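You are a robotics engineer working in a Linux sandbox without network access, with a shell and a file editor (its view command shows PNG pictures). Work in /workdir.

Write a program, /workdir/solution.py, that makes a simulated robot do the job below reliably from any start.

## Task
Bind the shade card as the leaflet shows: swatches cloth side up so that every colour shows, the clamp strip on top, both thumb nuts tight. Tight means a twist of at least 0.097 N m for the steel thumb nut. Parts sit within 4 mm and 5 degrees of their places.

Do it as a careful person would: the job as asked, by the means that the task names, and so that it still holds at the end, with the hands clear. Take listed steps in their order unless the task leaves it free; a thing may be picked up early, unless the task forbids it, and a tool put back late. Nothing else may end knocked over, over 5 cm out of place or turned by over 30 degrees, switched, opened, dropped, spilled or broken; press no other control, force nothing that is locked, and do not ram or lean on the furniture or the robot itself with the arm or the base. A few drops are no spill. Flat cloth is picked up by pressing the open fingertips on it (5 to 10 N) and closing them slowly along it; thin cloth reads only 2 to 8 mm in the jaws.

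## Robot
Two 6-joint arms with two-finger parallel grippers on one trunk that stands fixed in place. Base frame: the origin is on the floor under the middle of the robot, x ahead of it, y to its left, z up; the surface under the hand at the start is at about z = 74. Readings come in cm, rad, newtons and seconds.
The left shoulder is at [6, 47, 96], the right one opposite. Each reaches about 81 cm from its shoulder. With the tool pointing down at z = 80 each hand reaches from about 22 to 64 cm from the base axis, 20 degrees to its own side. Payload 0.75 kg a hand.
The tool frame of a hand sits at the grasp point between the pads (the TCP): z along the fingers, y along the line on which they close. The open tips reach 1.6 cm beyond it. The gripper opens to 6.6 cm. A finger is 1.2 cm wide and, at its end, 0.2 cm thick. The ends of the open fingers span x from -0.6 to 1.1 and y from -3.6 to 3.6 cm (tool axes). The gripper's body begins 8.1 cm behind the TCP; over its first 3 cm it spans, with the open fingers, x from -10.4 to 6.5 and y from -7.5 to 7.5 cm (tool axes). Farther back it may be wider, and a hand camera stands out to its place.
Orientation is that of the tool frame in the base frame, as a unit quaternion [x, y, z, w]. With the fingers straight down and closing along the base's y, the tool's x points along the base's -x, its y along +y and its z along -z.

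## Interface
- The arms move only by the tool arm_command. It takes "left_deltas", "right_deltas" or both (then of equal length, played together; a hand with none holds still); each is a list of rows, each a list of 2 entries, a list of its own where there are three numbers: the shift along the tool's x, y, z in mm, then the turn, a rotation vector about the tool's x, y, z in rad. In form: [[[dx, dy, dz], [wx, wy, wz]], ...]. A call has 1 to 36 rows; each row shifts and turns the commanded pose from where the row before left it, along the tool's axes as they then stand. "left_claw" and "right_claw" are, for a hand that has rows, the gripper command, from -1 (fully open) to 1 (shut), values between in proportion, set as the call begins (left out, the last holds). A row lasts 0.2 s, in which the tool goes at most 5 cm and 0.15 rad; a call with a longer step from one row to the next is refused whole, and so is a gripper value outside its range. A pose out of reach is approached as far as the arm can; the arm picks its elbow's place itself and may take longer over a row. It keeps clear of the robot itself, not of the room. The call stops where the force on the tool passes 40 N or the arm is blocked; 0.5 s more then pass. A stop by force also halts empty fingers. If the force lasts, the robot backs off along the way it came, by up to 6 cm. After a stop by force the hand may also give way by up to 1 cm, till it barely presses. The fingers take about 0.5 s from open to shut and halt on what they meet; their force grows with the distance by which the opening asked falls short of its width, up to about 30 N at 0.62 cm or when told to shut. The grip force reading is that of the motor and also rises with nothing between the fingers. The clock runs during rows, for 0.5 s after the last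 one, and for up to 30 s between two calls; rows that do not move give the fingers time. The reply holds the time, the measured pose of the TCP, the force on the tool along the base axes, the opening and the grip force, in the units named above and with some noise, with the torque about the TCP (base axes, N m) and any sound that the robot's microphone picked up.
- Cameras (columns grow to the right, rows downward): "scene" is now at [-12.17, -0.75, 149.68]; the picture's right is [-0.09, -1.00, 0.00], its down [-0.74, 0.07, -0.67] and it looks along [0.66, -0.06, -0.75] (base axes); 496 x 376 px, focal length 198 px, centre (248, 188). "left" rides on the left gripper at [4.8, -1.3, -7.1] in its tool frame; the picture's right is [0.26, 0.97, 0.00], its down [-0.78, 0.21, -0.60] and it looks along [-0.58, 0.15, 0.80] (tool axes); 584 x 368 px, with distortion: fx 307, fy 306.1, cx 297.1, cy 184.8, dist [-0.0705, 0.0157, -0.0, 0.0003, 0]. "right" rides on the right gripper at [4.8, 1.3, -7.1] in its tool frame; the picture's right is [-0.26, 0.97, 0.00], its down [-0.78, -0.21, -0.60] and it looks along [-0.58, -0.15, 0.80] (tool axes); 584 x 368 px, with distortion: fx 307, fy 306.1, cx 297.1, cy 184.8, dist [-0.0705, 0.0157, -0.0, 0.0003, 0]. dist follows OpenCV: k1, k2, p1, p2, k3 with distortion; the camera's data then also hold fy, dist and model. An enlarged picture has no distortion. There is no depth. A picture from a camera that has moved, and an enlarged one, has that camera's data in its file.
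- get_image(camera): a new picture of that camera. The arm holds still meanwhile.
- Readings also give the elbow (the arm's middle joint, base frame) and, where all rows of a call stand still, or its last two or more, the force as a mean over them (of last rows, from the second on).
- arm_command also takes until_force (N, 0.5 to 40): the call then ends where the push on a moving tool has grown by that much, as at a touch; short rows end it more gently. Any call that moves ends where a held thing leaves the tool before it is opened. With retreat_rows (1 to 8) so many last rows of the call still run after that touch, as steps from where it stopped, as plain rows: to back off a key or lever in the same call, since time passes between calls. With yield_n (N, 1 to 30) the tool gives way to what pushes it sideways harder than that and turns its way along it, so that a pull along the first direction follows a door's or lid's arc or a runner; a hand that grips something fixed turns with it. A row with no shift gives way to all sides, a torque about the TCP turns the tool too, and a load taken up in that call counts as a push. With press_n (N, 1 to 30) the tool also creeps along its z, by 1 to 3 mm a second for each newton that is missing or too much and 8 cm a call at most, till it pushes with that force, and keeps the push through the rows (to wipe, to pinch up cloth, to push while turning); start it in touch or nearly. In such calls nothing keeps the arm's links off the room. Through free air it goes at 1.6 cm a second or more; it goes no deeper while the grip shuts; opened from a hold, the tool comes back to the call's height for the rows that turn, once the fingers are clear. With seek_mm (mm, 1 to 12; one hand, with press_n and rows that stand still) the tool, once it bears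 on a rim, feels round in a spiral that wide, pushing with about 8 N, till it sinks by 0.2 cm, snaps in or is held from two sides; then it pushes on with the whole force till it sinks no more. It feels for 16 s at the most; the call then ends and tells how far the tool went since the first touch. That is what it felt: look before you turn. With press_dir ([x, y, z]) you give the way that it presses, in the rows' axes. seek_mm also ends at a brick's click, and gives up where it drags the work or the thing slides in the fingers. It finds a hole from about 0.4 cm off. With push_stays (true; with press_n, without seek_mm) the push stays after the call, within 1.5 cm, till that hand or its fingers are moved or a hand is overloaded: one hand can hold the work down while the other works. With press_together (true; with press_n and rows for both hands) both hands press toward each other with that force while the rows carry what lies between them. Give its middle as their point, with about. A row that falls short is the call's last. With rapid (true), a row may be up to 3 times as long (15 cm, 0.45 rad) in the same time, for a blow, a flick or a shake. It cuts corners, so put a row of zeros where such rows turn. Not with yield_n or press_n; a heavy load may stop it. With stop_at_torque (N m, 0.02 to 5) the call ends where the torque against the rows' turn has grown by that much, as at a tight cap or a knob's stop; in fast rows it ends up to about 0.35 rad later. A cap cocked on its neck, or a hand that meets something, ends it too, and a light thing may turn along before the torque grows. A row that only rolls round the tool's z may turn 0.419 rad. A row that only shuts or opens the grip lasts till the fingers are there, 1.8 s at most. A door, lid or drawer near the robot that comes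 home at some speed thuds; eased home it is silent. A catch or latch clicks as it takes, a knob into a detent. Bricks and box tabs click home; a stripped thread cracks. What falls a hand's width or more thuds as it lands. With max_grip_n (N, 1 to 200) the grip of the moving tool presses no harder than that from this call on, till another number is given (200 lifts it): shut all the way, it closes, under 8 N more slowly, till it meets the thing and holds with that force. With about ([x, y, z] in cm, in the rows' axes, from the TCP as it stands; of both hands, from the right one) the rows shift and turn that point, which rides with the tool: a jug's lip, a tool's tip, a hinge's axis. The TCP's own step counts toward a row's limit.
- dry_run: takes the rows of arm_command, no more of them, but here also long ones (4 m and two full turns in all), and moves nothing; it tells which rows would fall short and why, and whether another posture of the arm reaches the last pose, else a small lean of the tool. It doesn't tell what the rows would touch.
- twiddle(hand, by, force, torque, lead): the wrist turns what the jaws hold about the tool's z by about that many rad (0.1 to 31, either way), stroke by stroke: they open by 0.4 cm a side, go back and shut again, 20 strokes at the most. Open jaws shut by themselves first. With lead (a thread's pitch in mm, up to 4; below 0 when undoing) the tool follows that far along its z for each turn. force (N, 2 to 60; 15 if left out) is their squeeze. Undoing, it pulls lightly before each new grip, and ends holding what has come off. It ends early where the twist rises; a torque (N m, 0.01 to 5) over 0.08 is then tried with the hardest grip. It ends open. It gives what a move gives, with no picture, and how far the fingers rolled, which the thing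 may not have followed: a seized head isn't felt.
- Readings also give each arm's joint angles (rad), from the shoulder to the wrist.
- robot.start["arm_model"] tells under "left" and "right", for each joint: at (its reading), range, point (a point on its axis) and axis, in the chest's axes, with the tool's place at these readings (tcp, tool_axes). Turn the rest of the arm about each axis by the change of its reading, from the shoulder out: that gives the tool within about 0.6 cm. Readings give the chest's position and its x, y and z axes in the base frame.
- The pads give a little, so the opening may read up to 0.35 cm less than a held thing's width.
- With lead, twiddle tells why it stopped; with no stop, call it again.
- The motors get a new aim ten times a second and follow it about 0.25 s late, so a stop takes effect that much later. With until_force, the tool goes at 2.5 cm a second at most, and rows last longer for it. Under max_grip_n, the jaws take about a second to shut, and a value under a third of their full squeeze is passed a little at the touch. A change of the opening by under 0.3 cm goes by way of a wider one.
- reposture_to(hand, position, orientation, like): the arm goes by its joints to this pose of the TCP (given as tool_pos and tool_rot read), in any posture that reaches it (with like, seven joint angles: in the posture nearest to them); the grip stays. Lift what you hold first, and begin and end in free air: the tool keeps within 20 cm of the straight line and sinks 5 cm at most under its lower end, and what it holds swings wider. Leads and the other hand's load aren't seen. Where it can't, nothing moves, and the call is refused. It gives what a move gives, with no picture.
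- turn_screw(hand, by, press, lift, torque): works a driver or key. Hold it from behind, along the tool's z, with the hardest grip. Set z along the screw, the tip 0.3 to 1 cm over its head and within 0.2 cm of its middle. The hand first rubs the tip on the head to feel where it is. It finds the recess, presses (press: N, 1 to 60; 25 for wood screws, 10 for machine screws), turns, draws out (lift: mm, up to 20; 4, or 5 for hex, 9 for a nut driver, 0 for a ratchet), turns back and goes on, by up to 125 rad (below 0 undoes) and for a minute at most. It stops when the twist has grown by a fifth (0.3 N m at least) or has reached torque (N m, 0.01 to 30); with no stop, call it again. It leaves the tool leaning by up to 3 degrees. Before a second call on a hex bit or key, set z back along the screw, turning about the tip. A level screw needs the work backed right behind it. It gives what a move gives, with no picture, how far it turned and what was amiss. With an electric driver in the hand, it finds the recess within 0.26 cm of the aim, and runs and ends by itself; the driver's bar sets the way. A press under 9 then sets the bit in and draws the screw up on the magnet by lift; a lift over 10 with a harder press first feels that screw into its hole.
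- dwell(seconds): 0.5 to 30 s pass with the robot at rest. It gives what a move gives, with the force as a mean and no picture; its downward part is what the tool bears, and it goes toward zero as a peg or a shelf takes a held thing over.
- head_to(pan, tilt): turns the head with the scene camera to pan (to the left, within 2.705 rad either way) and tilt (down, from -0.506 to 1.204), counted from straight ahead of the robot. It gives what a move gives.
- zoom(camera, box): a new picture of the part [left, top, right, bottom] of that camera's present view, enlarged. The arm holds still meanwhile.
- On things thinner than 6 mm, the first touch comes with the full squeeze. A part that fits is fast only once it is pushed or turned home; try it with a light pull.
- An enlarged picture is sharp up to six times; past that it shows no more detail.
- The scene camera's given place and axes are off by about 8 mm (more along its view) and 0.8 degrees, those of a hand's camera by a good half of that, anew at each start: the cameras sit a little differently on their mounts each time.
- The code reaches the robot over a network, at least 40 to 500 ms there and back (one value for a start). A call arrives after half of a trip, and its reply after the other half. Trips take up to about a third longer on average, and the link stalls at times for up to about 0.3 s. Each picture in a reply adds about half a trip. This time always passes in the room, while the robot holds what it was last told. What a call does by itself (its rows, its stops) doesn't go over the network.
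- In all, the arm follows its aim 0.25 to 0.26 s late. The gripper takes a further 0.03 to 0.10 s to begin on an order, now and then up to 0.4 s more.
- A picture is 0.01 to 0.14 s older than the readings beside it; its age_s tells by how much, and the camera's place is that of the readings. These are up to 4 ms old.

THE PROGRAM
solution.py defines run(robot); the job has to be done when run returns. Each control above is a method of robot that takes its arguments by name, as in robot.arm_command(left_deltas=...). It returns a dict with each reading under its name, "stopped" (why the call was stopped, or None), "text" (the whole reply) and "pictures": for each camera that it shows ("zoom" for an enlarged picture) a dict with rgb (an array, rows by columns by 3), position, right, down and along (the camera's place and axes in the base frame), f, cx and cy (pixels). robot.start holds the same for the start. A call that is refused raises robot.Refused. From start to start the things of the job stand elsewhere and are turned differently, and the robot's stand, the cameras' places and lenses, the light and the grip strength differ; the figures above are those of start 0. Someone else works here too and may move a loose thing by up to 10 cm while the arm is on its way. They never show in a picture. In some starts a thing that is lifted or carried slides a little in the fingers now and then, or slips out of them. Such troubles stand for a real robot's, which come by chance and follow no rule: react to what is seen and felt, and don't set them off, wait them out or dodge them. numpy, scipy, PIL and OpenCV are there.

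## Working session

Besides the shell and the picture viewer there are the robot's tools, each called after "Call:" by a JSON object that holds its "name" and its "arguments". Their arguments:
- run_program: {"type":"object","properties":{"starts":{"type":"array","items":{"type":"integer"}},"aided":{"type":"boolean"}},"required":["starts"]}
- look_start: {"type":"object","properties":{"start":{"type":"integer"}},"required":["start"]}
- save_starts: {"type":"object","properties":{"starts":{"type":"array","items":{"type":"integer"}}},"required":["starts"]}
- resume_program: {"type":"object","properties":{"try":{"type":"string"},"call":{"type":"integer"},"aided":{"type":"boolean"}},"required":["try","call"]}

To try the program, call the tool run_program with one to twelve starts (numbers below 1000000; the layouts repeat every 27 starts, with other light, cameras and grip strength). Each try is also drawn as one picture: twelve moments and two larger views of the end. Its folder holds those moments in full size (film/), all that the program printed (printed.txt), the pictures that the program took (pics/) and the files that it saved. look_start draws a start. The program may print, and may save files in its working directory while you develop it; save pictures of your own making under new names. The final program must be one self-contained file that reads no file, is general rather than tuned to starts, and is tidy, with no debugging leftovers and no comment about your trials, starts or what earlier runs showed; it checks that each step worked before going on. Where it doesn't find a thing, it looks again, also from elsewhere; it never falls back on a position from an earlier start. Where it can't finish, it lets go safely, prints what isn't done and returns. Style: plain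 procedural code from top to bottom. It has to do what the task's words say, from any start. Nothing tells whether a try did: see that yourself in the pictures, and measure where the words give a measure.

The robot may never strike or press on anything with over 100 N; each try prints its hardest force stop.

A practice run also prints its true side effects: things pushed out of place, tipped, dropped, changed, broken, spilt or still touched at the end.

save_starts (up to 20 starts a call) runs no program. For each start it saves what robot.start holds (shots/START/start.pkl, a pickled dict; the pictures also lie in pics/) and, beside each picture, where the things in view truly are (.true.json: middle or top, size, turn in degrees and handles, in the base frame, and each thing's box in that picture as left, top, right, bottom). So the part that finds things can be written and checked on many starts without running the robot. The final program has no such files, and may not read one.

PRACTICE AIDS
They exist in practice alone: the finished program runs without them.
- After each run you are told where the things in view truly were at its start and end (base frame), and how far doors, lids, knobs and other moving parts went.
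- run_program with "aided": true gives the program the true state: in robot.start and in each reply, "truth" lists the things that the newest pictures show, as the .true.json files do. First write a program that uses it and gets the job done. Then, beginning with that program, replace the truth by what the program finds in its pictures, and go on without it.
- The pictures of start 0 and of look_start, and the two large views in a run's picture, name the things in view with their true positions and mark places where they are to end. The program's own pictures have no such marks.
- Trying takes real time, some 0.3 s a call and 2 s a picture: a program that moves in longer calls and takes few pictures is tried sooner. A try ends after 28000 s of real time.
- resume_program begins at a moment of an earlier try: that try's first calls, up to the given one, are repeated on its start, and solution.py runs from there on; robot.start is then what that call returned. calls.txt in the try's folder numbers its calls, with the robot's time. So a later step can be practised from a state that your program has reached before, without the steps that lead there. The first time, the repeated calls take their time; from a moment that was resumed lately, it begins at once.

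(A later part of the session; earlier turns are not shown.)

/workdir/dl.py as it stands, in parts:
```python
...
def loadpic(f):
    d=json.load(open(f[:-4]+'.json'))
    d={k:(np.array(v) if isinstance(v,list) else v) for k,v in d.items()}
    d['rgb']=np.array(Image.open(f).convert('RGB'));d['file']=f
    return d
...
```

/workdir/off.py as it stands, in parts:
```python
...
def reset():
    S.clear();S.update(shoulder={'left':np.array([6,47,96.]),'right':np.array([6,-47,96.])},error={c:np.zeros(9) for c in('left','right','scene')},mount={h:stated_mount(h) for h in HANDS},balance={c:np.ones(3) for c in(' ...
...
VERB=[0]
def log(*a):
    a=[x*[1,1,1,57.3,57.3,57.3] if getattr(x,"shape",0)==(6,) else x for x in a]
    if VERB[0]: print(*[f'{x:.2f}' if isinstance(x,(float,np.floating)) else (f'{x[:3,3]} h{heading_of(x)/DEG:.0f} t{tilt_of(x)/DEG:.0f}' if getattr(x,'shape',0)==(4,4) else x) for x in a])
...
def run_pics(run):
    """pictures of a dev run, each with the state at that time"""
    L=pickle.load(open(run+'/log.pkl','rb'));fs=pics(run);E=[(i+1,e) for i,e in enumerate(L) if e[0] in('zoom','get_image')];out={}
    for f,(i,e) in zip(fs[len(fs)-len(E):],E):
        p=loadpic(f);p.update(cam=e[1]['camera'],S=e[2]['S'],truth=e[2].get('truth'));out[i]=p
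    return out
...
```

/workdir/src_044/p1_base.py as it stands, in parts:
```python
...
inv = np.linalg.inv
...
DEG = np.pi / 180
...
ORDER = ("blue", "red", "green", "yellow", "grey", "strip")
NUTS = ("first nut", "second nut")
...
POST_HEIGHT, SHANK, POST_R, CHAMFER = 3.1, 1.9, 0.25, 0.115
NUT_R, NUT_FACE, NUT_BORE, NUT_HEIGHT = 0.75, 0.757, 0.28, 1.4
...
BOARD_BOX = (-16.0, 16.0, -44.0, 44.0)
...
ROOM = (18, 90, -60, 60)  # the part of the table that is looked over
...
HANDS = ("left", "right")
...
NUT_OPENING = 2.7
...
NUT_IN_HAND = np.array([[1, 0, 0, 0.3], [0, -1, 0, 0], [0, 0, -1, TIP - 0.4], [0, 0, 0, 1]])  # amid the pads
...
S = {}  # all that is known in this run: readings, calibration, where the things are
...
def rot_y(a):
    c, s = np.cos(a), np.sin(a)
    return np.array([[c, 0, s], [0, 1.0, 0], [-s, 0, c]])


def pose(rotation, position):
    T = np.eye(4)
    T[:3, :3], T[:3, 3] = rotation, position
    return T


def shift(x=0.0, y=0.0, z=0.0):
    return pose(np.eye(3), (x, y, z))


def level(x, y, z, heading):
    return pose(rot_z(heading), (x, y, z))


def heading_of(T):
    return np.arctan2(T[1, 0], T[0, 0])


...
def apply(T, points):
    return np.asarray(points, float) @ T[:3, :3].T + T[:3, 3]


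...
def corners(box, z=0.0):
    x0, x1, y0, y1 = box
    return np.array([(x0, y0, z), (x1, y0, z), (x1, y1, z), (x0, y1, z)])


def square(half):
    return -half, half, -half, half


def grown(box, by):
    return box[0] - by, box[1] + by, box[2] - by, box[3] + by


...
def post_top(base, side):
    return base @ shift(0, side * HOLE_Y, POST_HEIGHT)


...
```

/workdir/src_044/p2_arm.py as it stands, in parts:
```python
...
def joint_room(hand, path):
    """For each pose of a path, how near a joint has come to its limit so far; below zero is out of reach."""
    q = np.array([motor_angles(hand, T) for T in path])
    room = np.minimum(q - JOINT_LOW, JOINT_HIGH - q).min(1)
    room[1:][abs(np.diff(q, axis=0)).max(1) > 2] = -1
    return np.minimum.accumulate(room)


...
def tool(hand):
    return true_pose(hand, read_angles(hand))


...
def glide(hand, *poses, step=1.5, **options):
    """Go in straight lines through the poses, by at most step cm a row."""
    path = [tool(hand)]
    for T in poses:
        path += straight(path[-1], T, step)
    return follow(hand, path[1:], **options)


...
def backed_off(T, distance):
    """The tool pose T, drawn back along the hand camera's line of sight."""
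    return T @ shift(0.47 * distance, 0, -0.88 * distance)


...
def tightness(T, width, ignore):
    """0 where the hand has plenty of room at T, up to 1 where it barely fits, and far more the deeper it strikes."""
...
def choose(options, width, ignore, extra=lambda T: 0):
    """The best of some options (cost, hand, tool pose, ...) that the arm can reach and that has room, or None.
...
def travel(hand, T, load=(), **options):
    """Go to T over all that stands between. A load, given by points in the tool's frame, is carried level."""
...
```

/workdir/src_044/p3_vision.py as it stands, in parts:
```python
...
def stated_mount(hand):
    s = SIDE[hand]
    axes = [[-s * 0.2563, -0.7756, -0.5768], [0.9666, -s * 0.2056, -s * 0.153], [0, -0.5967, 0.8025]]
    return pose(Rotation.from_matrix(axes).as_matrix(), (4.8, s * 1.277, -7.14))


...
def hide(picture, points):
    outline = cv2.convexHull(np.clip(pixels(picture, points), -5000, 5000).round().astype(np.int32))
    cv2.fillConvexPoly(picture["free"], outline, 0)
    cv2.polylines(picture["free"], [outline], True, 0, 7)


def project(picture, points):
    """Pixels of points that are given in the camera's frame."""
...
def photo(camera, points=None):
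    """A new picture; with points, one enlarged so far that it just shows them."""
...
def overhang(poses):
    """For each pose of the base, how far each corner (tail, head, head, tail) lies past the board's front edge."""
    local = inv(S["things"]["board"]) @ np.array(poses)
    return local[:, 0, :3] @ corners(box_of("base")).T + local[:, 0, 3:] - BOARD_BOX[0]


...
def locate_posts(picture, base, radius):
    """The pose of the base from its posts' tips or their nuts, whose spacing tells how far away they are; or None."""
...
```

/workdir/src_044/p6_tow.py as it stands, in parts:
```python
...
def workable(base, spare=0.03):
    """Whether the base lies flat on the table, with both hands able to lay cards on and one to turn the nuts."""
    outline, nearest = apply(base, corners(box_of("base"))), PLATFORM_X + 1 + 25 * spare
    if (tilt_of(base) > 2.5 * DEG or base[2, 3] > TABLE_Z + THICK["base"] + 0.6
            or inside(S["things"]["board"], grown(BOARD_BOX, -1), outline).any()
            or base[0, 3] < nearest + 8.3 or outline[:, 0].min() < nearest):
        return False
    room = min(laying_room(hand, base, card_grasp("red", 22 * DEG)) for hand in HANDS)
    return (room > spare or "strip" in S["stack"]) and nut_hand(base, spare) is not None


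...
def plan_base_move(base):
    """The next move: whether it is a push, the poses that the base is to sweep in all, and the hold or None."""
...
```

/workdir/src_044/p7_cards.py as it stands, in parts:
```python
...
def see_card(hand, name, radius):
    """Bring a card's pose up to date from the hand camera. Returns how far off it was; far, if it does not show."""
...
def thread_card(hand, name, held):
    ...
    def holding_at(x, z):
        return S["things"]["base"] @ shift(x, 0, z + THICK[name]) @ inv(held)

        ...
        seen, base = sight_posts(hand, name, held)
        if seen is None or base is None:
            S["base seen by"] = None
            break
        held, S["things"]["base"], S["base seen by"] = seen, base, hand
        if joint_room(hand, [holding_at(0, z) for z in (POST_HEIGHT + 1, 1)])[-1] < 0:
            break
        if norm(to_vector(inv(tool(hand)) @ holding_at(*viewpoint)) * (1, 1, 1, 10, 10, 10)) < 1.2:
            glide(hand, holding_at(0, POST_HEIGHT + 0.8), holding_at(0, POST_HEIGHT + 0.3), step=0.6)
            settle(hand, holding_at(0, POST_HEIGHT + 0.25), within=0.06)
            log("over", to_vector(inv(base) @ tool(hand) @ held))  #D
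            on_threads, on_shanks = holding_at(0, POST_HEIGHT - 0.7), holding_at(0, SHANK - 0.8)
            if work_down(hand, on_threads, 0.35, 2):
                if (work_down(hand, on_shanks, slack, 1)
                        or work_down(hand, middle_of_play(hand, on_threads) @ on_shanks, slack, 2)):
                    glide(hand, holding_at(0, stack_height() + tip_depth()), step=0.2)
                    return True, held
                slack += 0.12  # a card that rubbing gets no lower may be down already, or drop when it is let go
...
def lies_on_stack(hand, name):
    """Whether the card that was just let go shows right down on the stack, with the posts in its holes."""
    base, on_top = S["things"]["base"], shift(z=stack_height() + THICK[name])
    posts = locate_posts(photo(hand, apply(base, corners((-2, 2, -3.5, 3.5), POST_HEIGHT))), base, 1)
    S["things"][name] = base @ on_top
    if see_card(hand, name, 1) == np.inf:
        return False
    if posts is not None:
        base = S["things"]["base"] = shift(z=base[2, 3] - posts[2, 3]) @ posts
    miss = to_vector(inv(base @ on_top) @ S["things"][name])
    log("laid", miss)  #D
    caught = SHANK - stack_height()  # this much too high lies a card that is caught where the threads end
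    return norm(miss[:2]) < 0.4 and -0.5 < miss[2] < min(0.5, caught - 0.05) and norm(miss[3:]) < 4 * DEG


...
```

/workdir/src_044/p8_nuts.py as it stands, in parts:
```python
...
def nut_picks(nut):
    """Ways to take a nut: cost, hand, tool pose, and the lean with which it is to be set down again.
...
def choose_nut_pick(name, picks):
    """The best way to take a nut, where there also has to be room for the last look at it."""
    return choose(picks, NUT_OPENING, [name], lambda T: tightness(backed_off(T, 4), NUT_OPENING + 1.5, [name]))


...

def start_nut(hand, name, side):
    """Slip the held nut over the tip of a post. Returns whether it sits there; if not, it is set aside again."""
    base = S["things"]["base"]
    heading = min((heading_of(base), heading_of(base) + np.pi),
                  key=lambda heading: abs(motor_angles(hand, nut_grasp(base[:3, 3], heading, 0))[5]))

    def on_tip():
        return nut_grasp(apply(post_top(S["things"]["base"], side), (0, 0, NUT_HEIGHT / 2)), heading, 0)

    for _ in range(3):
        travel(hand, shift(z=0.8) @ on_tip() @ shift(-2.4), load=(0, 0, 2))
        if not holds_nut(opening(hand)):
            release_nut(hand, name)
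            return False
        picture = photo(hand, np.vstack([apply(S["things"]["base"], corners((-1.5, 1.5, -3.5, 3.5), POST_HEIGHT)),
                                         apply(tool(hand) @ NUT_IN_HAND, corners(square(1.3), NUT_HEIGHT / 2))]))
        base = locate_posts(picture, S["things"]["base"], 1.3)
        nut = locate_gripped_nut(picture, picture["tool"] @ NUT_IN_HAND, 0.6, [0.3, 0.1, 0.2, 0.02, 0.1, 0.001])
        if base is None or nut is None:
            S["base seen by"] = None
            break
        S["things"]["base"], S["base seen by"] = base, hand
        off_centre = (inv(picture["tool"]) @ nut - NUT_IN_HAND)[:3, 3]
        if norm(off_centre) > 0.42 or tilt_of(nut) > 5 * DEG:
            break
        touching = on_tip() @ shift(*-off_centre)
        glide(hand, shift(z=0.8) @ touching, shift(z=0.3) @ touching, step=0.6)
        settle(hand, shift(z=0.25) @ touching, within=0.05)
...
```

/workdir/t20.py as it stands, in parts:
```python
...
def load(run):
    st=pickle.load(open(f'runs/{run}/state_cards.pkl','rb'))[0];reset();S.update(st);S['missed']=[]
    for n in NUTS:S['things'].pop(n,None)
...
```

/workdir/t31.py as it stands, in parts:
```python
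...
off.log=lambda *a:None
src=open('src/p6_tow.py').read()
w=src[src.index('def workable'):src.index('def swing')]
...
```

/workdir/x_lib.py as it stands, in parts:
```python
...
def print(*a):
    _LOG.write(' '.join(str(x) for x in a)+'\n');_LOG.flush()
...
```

```bash
cd /workdir; f=$(grep -l "\[220 489s\] tips" runs/0[2-4]*/log.txt); echo $f; grep -B8 -A5 "\[220 489s\] tips" $f | cut -c1-130; grep -n -A22 "^def glide" src/p2_arm.py; grep -n -A3 "^def share_shown" src/p4_survey.py; grep -n "NUT_IN_HAND =\|^POST_HEIGHT\|^NUT_\|^HOLE_Y\|^TIP" src/p1_base.py
```

```text
runs/028_start126/log.txt
[206 448s] at grasp [-0.03 -0.02  0.04  0.32  0.31 -0.35]
[211 460s] in hand 0.97 [ 0.01  0.03 -0.01 -0.48 -0.76  0.46]
[211 460s] tips [0.61 0.66] [ 0.29 -0.46 -0.2   0.    0.    0.01]
[212 463s] over [ 0.03 -0.    3.75  0.07 -0.3  -0.03]
[213 466s] down 0 [ 0.27  0.2   0.55  0.3  -0.7   0.14] 0.35
[214 474s] rubbed 0 [-0.12 -0.02  0.08  0.22 -0.2  -0.1 ] 0.35
[215 477s] down 0 [ 0.02  0.18  0.63  0.07 -0.28  0.21] 0.58
[216 484s] rubbed 0 [ 0.04  0.05  0.39  0.07 -0.27  0.23] 0.58
[220 489s] tips [0.52 0.52] [ 0.13 -0.19 -1.05  0.    0.    0.05]
[221 489s] see_card grey 1.00 1 [ 0.2  -0.05 -0.02 -0.4   0.62  0.02]
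[221 489s] laid [ 0.2  -0.05 -0.02 -0.4   0.62  0.02]
[221 489s] take strip 0.00 right [ 56.64 -38.36  78.01] h-0.2 t152.0
[225 505s] see_card strip 1.00 1 [-0.01 -0.15 -0.03  0.11  0.06 -0.15]
[227 507s] see_card strip 1.00 1 [ 0.07 -0.06 -0.05  0.24  0.37 -0.09]
123:def glide(hand, *poses, step=1.5, **options):
124-    """Go in straight lines through the poses, by at most step cm a row."""
125-    path = [tool(hand)]
126-    for T in poses:
127-        path += straight(path[-1], T, step)
128-    return follow(hand, path[1:], **options)
129-
130-
131-def settle(hand, T, within=0.08, tries=4):
132-    """Bring the tool to T in free air, learning how much the commands are off."""
133-    for _ in range(tries):
134-        if norm((tool(hand)[:3, 3] - T[:3, 3]) * (1, 1, 0.5)) < within or glide(hand, T, step=0.8):
135-            return
136-        S["trim"][hand] += 0.3 * np.clip(motor_angles(hand, T) - read_angles(hand), -0.01, 0.01)
137-
138-
139-def grip(hand, width, force=200):
140-    """Set the fingers' opening; 0 shuts them with the given force. Returns the opening that they reach."""
141-    send(hand, [S["command"][hand]] * (5 if width == 0 else 3), width=width, max_grip_n=force)
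142-    return opening(hand)
143-
144-
145-def reposture(hand, T):
35:def share_shown(picture, name, T):
36-    return sample(picture["free"], pixels(picture, apply(T, edges_of(name)[:, :3]))).mean()
37-
38-
25:HOLE_Y = 2.0
26:POST_HEIGHT, SHANK, POST_R, CHAMFER = 3.1, 1.9, 0.25, 0.115
27:NUT_R, NUT_FACE, NUT_BORE, NUT_HEIGHT = 0.75, 0.757, 0.28, 1.4
53:TIP = 1.6
54:NUT_OPENING = 2.7
56:NUT_IN_HAND = np.array([[1, 0, 0, 0.3], [0, -1, 0, 0], [0, 0, -1, TIP - 0.4], [0, 0, 0, 1]])  # amid the pads
```

```bash
cd /workdir; python - <<'E'
def sub(f,a,b):
    s=open('src/'+f).read(); assert s.count(a)==1,(f,a); open('src/'+f,'w').write(s.replace(a,b))
sub('p6_tow.py','grown(BOARD_BOX, -1), outline','grown(BOARD_BOX, -0.45), outline')
sub('p7_cards.py','''            glide(hand, holding_at(0, POST_HEIGHT + 0.8), holding_at(0, POST_HEIGHT + 0.3), step=0.6)
''','''            glide(hand, holding_at(*viewpoint), *(holding_at(0, POST_HEIGHT + z) for z in (0.8, 0.3)), step=0.6)
''')
sub('p7_cards.py','''    posts = locate_posts(photo(hand, apply(base, corners((-2, 2, -3.5, 3.5), POST_HEIGHT))), base, 1)
    S["things"][name] = base @ on_top
    if see_card(hand, name, 1) == np.inf:
        return False
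    if posts is not None:
        base = S["things"]["base"] = shift(z=base[2, 3] - posts[2, 3]) @ posts
''','''    for _ in range(3):
        posts = locate_posts(photo(hand, apply(base, corners((-2, 2, -3.5, 3.5), POST_HEIGHT))), base, 1)
        if posts is not None:
            break
        glide(hand, shift(*base[:2, 0], 1) @ tool(hand))
    S["things"][name] = base @ on_top
    if see_card(hand, name, 1) == np.inf or posts is None:
        S["base seen by"] = None
        return False
    base = S["things"]["base"] = shift(z=base[2, 3] - posts[2, 3]) @ posts
''')
sub('p8_nuts.py','''def start_nut(hand, name, side):
''','''def nut_viewpoint(hand, over):
    """The tool drawn back from over a post, but only so far that its camera still shows the other post too."""
    tips = np.array([post_top(S["things"]["base"], side)[:3, 3] for side in (-1, 1)])
    for back in (2.4, 2.1, 1.8):
        T = over @ shift(-back)
        if project(S["whole"][hand], apply(inv(T @ S["mount"][hand]), tips))[:, 1].min() > 22:
            break
    return T


def start_nut(hand, name, side):
''')
sub('p8_nuts.py','travel(hand, shift(z=0.8) @ on_tip() @ shift(-2.4), load','travel(hand, nut_viewpoint(hand, shift(z=0.8) @ on_tip()), load')
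sub('p8_nuts.py','''        base = locate_posts(picture, S["things"]["base"], 1.3)
''','''        hide(picture, apply(picture["tool"] @ NUT_IN_HAND, corners(square(NUT_R), -NUT_HEIGHT / 2)))
        base = locate_posts(picture, S["things"]["base"], 1.3)
''')
E
cat > u2.py <<'E'
exec(open('off.py').read())
reset()
for f in ('355','367'):
    p=loadpic(f'runs/044_start277/pics/{f}_zoom.png')
    T=pose(Rotation.from_matrix(np.array([p['right'],p['down'],p['along']]).T).as_matrix(),p['position'])@inv(stated_mount('right'))
    print(f,T[:3,3],'x',T[:3,0],'z',T[:3,2])
L=pickle.load(open('runs/045_start277/log.pkl','rb'))
import os
print([f for f in os.listdir('runs/045_start277') if f.endswith('pkl')])
E
python u2.py; for r in 030_start142 030_start169 034_start223; do grep -h "move nut\|STOP" runs/$r/log.txt | grep -v torque | cut -c1-120; echo; done; sed -n '/^def skyline/,/^def travel/p' src/p2_arm.py | grep -v '#D$' | head -120; sed -n '/^def find_clutter/,/^def find_roughly/p' src/p4_survey.py; grep -n "CLUTTER_Z" src/p1_base.py
```

```text
355 [ 50.25 -43.15  81.51] x [-0.06 -0.99  0.15] z [-0.01 -0.15 -0.99]
367 [ 49.73 -39.65  79.32] x [ 0.06  0.99 -0.15] z [-0.04 -0.15 -0.99]
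['state_cal.pkl', 'log.pkl']
[192 484s] move nut right [ 55.09 -26.99  76.97] h109.1 t144.0 [43.15 11.61 77.05] h-122.4 t144.0
[289 774s] move nut right [ 50.53 -41.78  76.08] h90.0 t165.0 [ 51.42 -36.01  77.14] h-16.4 t165.0
[303 820s] move nut right [ 50.78 -35.89  76.74] h-15.0 t144.0 [43.37 11.31 76.93] h-92.4 t132.0

[203 483s] move nut right [ 55.   -27.94  77.04] h-124.1 t144.0 [43.15 11.61 77.05] h-122.4 t144.0
[211 510s] move nut right [ 47.15 -30.3   77.04] h160.8 t144.0 [43.15 11.61 77.05] h-122.4 t144.0
[315 813s] move nut right [ 50.52 -41.51  75.95] h-90.0 t172.0 [ 51.27 -36.45  77.05] h73.6 t172.0
[328 848s] move nut right [ 51.73 -35.81  77.02] h75.0 t136.0 [ 50.52 -35.74  76.73] h-16.4 t146.0
[342 886s] move nut right [ 51.65 -35.47  77.04] h83.1 t144.0 [43.15 11.61 77.05] h-122.4 t144.0

[206 505s] move nut right [ 55.15 -27.86  77.07] h-88.9 t144.0 [43.15 11.61 77.05] h-122.4 t144.0
[214 534s] move nut right [ 50.   -29.61  77.02] h81.9 t144.0 [43.15 11.61 77.05] h-122.4 t144.0
[313 818s] move nut right [ 50.43 -41.81  76.08] h90.0 t165.0 [ 51.42 -36.01  77.14] h-16.4 t165.0
[329 869s] move nut right [ 50.85 -35.96  76.74] h-15.0 t144.0 [43.37 11.31 76.93] h-92.4 t132.0

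def skyline(points, margin, ignore=()):
    """The height of the highest thing within margin of each point."""
    cell = np.clip(points[..., :2] - ROOM[::2], 0, np.subtract(S["clutter"].shape[::-1], 1)).round().astype(int)
    height = np.where(S["clutter"][cell[..., 1], cell[..., 0]], CLUTTER_Z, TABLE_Z)
    for T, box in obstacles(ignore):
        under = points * (1, 1, 0) + (0, 0, T[2, 3])
        height = np.maximum(height, T[2, 3] * inside(T, grown(box, margin), under))
    return height


def hand_points(width):
    """Points on the fingers, at that opening, and points on the gripper's body, in the tool's frame."""
    fingers = [(x, side * (width / 2 + out), TIP - up) for up in (0, 0.5, 1, 1.6, 2.4, 3.5, 5, 7)
               for x in (-0.2 - 0.36 * up, 0.3, 0.82 + 0.2 * up) for out in (0, 0.2 + 0.45 * up) for side in (-1, 1)]
    body = [(x, y, -8.1) for x in (-10.4, -6, -2, 2, 6.5) for y in (-7.5, -3.7, 0, 3.7, 7.5)]
    body += [(x, side * y, z) for x, y, z in ((-11, 3, -12), (-2, 10, -13), (2, 10, -13)) for side in (-1, 1)]
    return np.array(fingers), np.array(body)


def tightness(T, width, ignore):
    """0 where the hand has plenty of room at T, up to 1 where it barely fits, and far more the deeper it strikes."""
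    fingers, body = (apply(T, points) for points in hand_points(width))
    if (body[:, 2] - skyline(body, 1.5)).min() < 0.8:
        return 100
    depths = np.array([skyline(fingers, margin, ignore) - fingers[:, 2] for margin in (0.9, 0.6, 0.3, 0.05)])
    return (depths.max(1) / 0.2).clip(0, 1) @ (0.15, 0.25, 0.6, 4) + 0.4 * (depths[-1] > 0.2).sum()


def choose(options, width, ignore, extra=lambda T: 0):
    """The best of some options (cost, hand, tool pose, ...) that the arm can reach and that has room, or None.

    A pose costs more for each time that the hand has missed its hold there. The option comes with its whole cost.
    """
    best = None
    for cost, hand, T, *rest in sorted(options, key=lambda option: option[0]):
        limit = best[0] if best else 20
        if cost >= limit:
            break
        room = joint_room(hand, [shift(z=5) @ T, T @ shift(z=-3.5), T])[-1]
        if room > 0:
            cost += sum(norm(to_vector(inv(T) @ missed) * (1, 1, 1, 4, 4, 4)) < 1.5 for missed in S["missed"]) * 0.7
            cost += max(0.12 - room, 0) + extra(T)
            cost += cost < limit and tightness(T, width, ignore)
            best = (cost, hand, T, *rest) if cost < limit else best
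    return best


def overhead(poses, points):
    """The poses raised to one height, which leaves 3 cm under some points of the tool's frame all the way."""
    placed = np.array([apply(T, points) for T in poses])
    height = (skyline(placed, 2) - placed[..., 2] + np.array(poses)[:, 2, 3:]).max() + 3
    return [shift(z=max(height - T[2, 3], 0)) @ T for T in poses]


def long_way_round(hand, A, B, way):
    """Poses from A to B with one more turn about the vertical, made where the arm can lean the tool to all sides."""
    poses = []
    for part in np.linspace(0, 1, 54):
        T = between(A, B, part)
        out = (T[:3, 3] - S["shoulder"][hand]) * (1, 1, 0)
        nearer = out * (46 / norm(out) - 1) * np.sin(np.pi * part) ** 0.9
        poses.append(pose(rot_z(way * 2 * np.pi * part) @ T[:3, :3], T[:3, 3] + nearer))
    return poses


def travel(hand, T, load=(), **options):
def find_clutter():
    """Mark where larger things stand beside or behind the board."""
    view = top_view([place_camera(S["whole"]["scene"])], shift(z=TABLE_Z), ROOM, 1)
    bare = sum(likeness(view, kind) for kind in ("wood", "mat")) > 0.3
    points = np.dstack([view["x"], view["y"], np.full(bare.shape, TABLE_Z)])
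    bare |= inside(S["things"]["board"], (-60, *grown(BOARD_BOX, 1.5)[1:]), points)
    taken = cv2.morphologyEx((~bare).astype(np.uint8), cv2.MORPH_OPEN, np.ones((3, 3)))
    S["clutter"] = cv2.morphologyEx(taken, cv2.MORPH_CLOSE, np.ones((9, 9))) > 0


def find_roughly(tiles, name):
35:CLUTTER_Z = TABLE_Z + 8  # the height allowed for things that do not belong to the job
```

```bash
cd /workdir; grep -n -A4 "^def backed_off" src/*.py; grep -n "^ROOM" src/p1_base.py; cat > u3.py <<'E'
exec(open('off.py').read())
import os
for run in ('045_start277','030_start169','030_start142','034_start223'):
    f=f'runs/{run}/state_cal.pkl'
    if not os.path.exists(f): print(run,'none');continue
    reset();S.update(pickle.load(open(f,'rb'))[0])
    print(run,[''.join('#' if S['clutter'][y-ROOM[2],x-ROOM[0]] else '.' for y in range(-40,-49,-1)) for x in (44,47,50,53)])
    L=pickle.load(open(f'runs/{run}/log.pkl','rb'))
    for k in list(S['things']):
        if k in ORDER or k in NUTS: del S['things'][k]
    S['stack']=list(ORDER);S['things']['base']=level(29,11,75.2,88*DEG)
    nut=level(49.8+.6,-41.6,74.75,90*DEG)@pose(rot_y(-np.pi/2),(0,0,0));S['things']['second nut']=nut;S['tops']['second nut']=nut[:3,2]
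    out=[]
    for c,h,T,last in nut_picks(nut):
        if h=='right' and c<4.2 and joint_room(h,[shift(z=5)@T,T@shift(z=-3.5),T])[-1]>0:
            B=backed_off(T,4);a=tightness(T,NUT_OPENING,['second nut']);b=tightness(B,NUT_OPENING+1.5,['second nut'])
            out.append((c+a+b,c,a,b,tightness(B@shift(1.5),NUT_OPENING+1.5,['second nut']),heading_of(T)/DEG,T[1,2],T[1,3]))
    print(np.array(sorted(out)[:7]))
E
python u3.py
```

```text
src/p2_arm.py:164:def backed_off(T, distance):
src/p2_arm.py-165-    """The tool pose T, drawn back along the hand camera's line of sight."""
src/p2_arm.py-166-    return T @ shift(0.47 * distance, 0, -0.88 * distance)
src/p2_arm.py-167-
src/p2_arm.py-168-
34:ROOM = (18, 90, -60, 60)  # the part of the table that is looked over
045_start277 ['.....####', '.....####', '.....####', '.....####']
[[  3.89   3.49   0.4    0.     0.    90.    -0.14 -42.08]
 [  3.89   3.49   0.4    0.    21.   -90.    -0.14 -41.48]
 [  4.01   3.61   0.4    0.     0.    90.    -0.26 -41.92]
 [  4.02   3.61   0.41   0.    13.   -90.    -0.26 -41.34]
 [  4.14   3.14   1.     0.     0.    90.    -0.14 -41.73]
 [  4.14   3.14   1.     0.    14.6  -90.    -0.14 -41.14]
 [  5.4    3.26   2.14   0.     0.    90.    -0.26 -41.58]]
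030_start169 ['.....####', '.....####', '.....####', '.....####']
[[  3.89   3.49   0.4    0.     0.    90.    -0.14 -42.08]
 [  3.89   3.49   0.4    0.    21.   -90.    -0.14 -41.48]
 [  4.01   3.61   0.4    0.     0.    90.    -0.26 -41.92]
 [  4.02   3.61   0.41   0.    13.   -90.    -0.26 -41.34]
 [  4.14   3.14   1.     0.     0.    90.    -0.14 -41.73]
 [  4.14   3.14   1.     0.    14.6  -90.    -0.14 -41.14]
 [  5.4    3.26   2.14   0.     0.    90.    -0.26 -41.58]]
030_start142 ['....#####', '....#####', '....#####', '....#####']
[[  4.01   3.61   0.4    0.     0.    90.    -0.26 -41.92]
 [  4.02   3.61   0.41   0.    24.2  -90.    -0.26 -41.34]
 [  5.4    3.26   2.14   0.     0.    90.    -0.26 -41.58]
 [  6.12   3.26   2.86   0.    21.   -90.    -0.26 -41.  ]
 [  9.74   3.14   6.6    0.     0.    90.    -0.14 -41.73]
 [ 10.09   3.49   6.6    0.     6.6  -90.    -0.47 -40.77]
 [ 10.21   3.61   6.6    0.     0.    90.    -0.26 -41.24]]
034_start223 ['....#####', '....#####', '....#####', '....#####']
[[  4.01   3.61   0.4    0.     0.    90.    -0.26 -41.92]
 [  4.02   3.61   0.41   0.    24.2  -90.    -0.26 -41.34]
 [  5.4    3.26   2.14   0.     0.    90.    -0.26 -41.58]
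 [  6.12   3.26   2.86   0.    21.   -90.    -0.26 -41.  ]
 [  9.59   3.79   5.8    0.     0.    90.    -0.47 -41.3 ]
 [  9.73   3.93   5.8    0.     6.6   90.    -0.59 -41.14]
 [  9.74   3.14   6.6    0.     0.    90.    -0.14 -41.73]]
```

```bash
cd /workdir; python - <<'E'
def sub(f,a,b):
    s=open('src/'+f).read(); assert s.count(a)==1,(f,a); open('src/'+f,'w').write(s.replace(a,b))
sub('p8_nuts.py','''    """The best way to take a nut, where there also has to be room for the last look at it."""
    return choose(picks, NUT_OPENING, [name], lambda T: tightness(backed_off(T, 4), NUT_OPENING + 1.5, [name]))
''','''    """The best way to take a nut. There also has to be room for the last look at it, if possible with some to spare."""
    def cramped(T):
        at, beside = (tightness(backed_off(T, 4) @ shift(x), NUT_OPENING + 1.5, [name]) for x in (0, 1.5))
        return at + 0.2 * min(beside, 1)

    return choose(picks, NUT_OPENING, [name], cramped)
''')
E
cat > u4.py <<'E'
exec(open('off.py').read())
import re
for run in ('045_start274','031_start205','030_start169','028_start118','034_start249','034_start221'):
    run='runs/'+run;P=run_pics(run);txt=open(run+'/log.txt').read()
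    W={h:loadpic(run+f'/pics/000_{h}.png') for h in HANDS}
    for m in re.finditer(r'\[(\d+) \d+s\] tips (.*)\n\S+ \S+ gripped',txt):
        p=at(P[int(m[1])]);S['whole']=W;h=p['camera'];b=S['things']['base']
        side=np.sign(apply(inv(b),p['tool'][:3,3])[1])
        if 'twist' in txt[:m.start()]: S['tight']={-side}
        over=p['tool']@shift(2.4);back=-(inv(over)@nut_viewpoint(h,over))[0,3]
        hide(p,apply(p['tool']@NUT_IN_HAND,corners(square(NUT_R),-NUT_HEIGHT/2)))
        print(run[5:],m[1],'back %.1f'%back,m[2][:32],end=' -> ');VERB[0]=1;locate_posts(p,b,1.3);VERB[0]=0
P=run_pics('runs/045_start277');p=at(P[53]);st=pickle.load(open('runs/045_start277/state_cal.pkl','rb'))[0]
S.update({k:st[k] for k in st if k not in('things','reading','error')});S['base seen by']='left';S['things']['base']=b=level(32.09,11.11,75.2,94.9*DEG)
print(workable(b),overhang([b]));pu,sw,o=plan_base_move(b);VERB[0]=1;log(pu,len(sw),o[0],o[1],o[2],o[4][-1])
for y,hd,x in ((11,88,33.),(11,92,32.9),(-10,-85,33.6),(-10,-92,33.0),(-10,-96,34),(-10,-88,33.4)):
    S['things']['base']=b=level(x,y,75.2,hd*DEG);pu,sw,o=plan_base_move(b);log(workable(b),overhang([b]),pu,len(sw),o and o[4][-1])
E
python u4.py
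```

```text
045_start274 231 back 1.8 [0.23 0.36] [-0.08  0.14 -0.57   -> tips [0.23 0.36] [-0.08  0.14 -0.57  0.    0.    0.69]
045_start274 241 back 1.8 [0.24 0.37] [ 0.09 -0.01 -0.06   -> tips [0.24 0.37] [ 0.09 -0.01 -0.06  0.    0.   -1.  ]
045_start274 258 back 1.8 [0.23 0.34] [-0.01 -0.    0.     -> tips [0.23 0.34] [-0.01 -0.    0.    0.    0.   -0.24]
045_start274 268 back 2.1 [0.3  0.37] [ 0.23 -0.15  0.73   -> tips [0.3  0.37] [ 0.23 -0.15  0.73  0.    0.   -0.63]
045_start274 287 back 1.8 [0.24 0.42] [ 0.02  0.14 -0.63 - -> tips [0.24 0.42] [ 0.02  0.14 -0.63 -0.   -0.04 -0.14]
045_start274 296 back 2.4 [0.28 0.16] [-0.1   0.15  2.59   -> tips [0.28 0.16] [-0.1   0.15  2.59  0.    0.    0.89]
045_start274 314 back 1.8 [0.23 0.41] [-0.14  0.1  -0.23   -> tips [0.23 0.41] [-0.14  0.1  -0.24  0.01 -0.01 -0.57]
045_start274 397 back 2.4 [0.46 0.95] [0.1  0.02 0.12 0.   -> tips [0.46 0.95] [0.1  0.02 0.12 0.   0.   0.28]
031_start205 240 back 1.8 [0.38 0.49] [-0.05  0.03  0.     -> tips [0.38 0.49] [-0.05  0.03  0.    0.    0.    0.  ]
031_start205 348 back 2.4 [0.4  0.94] [ 0.06  0.02 -0.12 - -> tips [0.4  0.94] [ 0.06  0.02 -0.12 -0.01  0.05  0.2 ]
030_start169 232 back 2.4 [0.74 0.42] [-0.26  0.16 -0.46   -> tips [0.74 0.42] [-0.26  0.16 -0.46  0.    0.    0.59]
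030_start169 366 back 1.8 [0.33 0.48] [ 0.04 -0.16  0.13   -> tips [0.33 0.48] [ 0.04 -0.16  0.13  0.    0.    0.68]
028_start118 240 back 1.8 [0.23 0.43] [-0.04 -0.06 -0.08   -> tips [0.23 0.43] [-0.04 -0.06 -0.08  0.    0.   -0.11]
028_start118 319 back 2.4 [0.49 0.96] [ 0.11  0.15 -0.06   -> tips [0.49 0.96] [ 0.11  0.15 -0.06  0.    0.    0.41]
034_start249 247 back 2.4 [0.69 0.42] [0.17 0.08 0.   0.   -> tips [0.68 0.42] [0.17 0.08 0.   0.   0.   0.  ]
034_start249 396 back 1.8 [0.43 0.46] [ 0.13  0.47 -0.08   -> tips [0.43 0.46] [ 0.13  0.47 -0.08  0.    0.    0.98]
034_start221 223 back 2.1 [0.44 0.48] [-0.05 -0.02  0.08   -> tips [0.44 0.48] [-0.05 -0.02  0.08  0.    0.    0.07]
034_start221 330 back 2.4 [0.43 0.97] [-0.13  0.07 -0.06   -> tips [0.43 0.97] [-0.13  0.07 -0.06  0.    0.    0.68]
False [[ 0.87 -0.17 -9.16 -8.12]]
False 8 0.00 left [34.1  11.08 77.5 ] h95 t180 [30.04 10.62 75.35] h101 t0
False [[-0.62  1.06 -7.91 -9.59]] False 7 [30.01 10.77 75.38] h97 t0
False [[ 0.67  0.78 -8.22 -8.33]] False 13 [27.95 13.44 75.5 ] h103 t0
False [[-9.3  -8.23  0.76 -0.32]] False 8 [ 28.98 -10.77  75.41] h-98 t0
False [[-7.48 -9.16 -0.18  1.5 ]] True 9 [ 32.12 -10.11  75.2 ] h-74 t0
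False [[-5.07 -8.32  0.59  3.83]] False 11 [ 29.92 -11.06  75.38] h-106 t0
False [[-8.47 -8.58  0.42  0.53]] False 11 [ 28.98 -12.79  75.5 ] h-98 t0
```

```bash
cd /workdir; python - <<'E'
def sub(f,a,b):
    s=open('src/'+f).read(); assert s.count(a)==1,(f,a); open('src/'+f,'w').write(s.replace(a,b))
sub('p6_tow.py','grown(BOARD_BOX, -0.45), outline','grown(BOARD_BOX, -1 if S["stack"] else -0.45), outline')
E
python build.py final; python names.py; diff final_044.py solution.py; cp solution.py final_046.py; rm -rf src_046; cp -r src src_046
```

```text
unused {'run'}
long []
1186c1186
<             or inside(S["things"]["board"], grown(BOARD_BOX, -1), outline).any()
---
>             or inside(S["things"]["board"], grown(BOARD_BOX, -1 if S["stack"] else -0.45), outline).any()
1540c1540
<             glide(hand, holding_at(0, POST_HEIGHT + 0.8), holding_at(0, POST_HEIGHT + 0.3), step=0.6)
---
>             glide(hand, holding_at(*viewpoint), *(holding_at(0, POST_HEIGHT + z) for z in (0.8, 0.3)), step=0.6)
1583c1583,1587
<     posts = locate_posts(photo(hand, apply(base, corners((-2, 2, -3.5, 3.5), POST_HEIGHT))), base, 1)
---
>     for _ in range(3):
>         posts = locate_posts(photo(hand, apply(base, corners((-2, 2, -3.5, 3.5), POST_HEIGHT))), base, 1)
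>         if posts is not None:
>             break
>         glide(hand, shift(*base[:2, 0], 1) @ tool(hand))
1585c1589,1590
<     if see_card(hand, name, 1) == np.inf:
---
>     if see_card(hand, name, 1) == np.inf or posts is None:
>         S["base seen by"] = None
1587,1588c1592
<     if posts is not None:
<         base = S["things"]["base"] = shift(z=base[2, 3] - posts[2, 3]) @ posts
---
>     base = S["things"]["base"] = shift(z=base[2, 3] - posts[2, 3]) @ posts
1710,1711c1714,1719
<     """The best way to take a nut, where there also has to be room for the last look at it."""
<     return choose(picks, NUT_OPENING, [name], lambda T: tightness(backed_off(T, 4), NUT_OPENING + 1.5, [name]))
---
>     """The best way to take a nut. There also has to be room for the last look at it, if possible with some to spare."""
>     def cramped(T):
>         at, beside = (tightness(backed_off(T, 4) @ shift(x), NUT_OPENING + 1.5, [name]) for x in (0, 1.5))
>         return at + 0.2 * min(beside, 1)
> 
>     return choose(picks, NUT_OPENING, [name], cramped)
1838a1847,1856
> def nut_viewpoint(hand, over):
>     """The tool drawn back from over a post, but only so far that its camera still shows the other post too."""
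>     tips = np.array([post_top(S["things"]["base"], side)[:3, 3] for side in (-1, 1)])
>     for back in (2.4, 2.1, 1.8):
>         T = over @ shift(-back)
>         if project(S["whole"][hand], apply(inv(T @ S["mount"][hand]), tips))[:, 1].min() > 22:
>             break
>     return T
> 
> 
1849c1867
<         travel(hand, shift(z=0.8) @ on_tip() @ shift(-2.4), load=(0, 0, 2))
---
>         travel(hand, nut_viewpoint(hand, shift(z=0.8) @ on_tip()), load=(0, 0, 2))
1854a1873
>         hide(picture, apply(picture["tool"] @ NUT_IN_HAND, corners(square(NUT_R), -NUT_HEIGHT / 2)))
```

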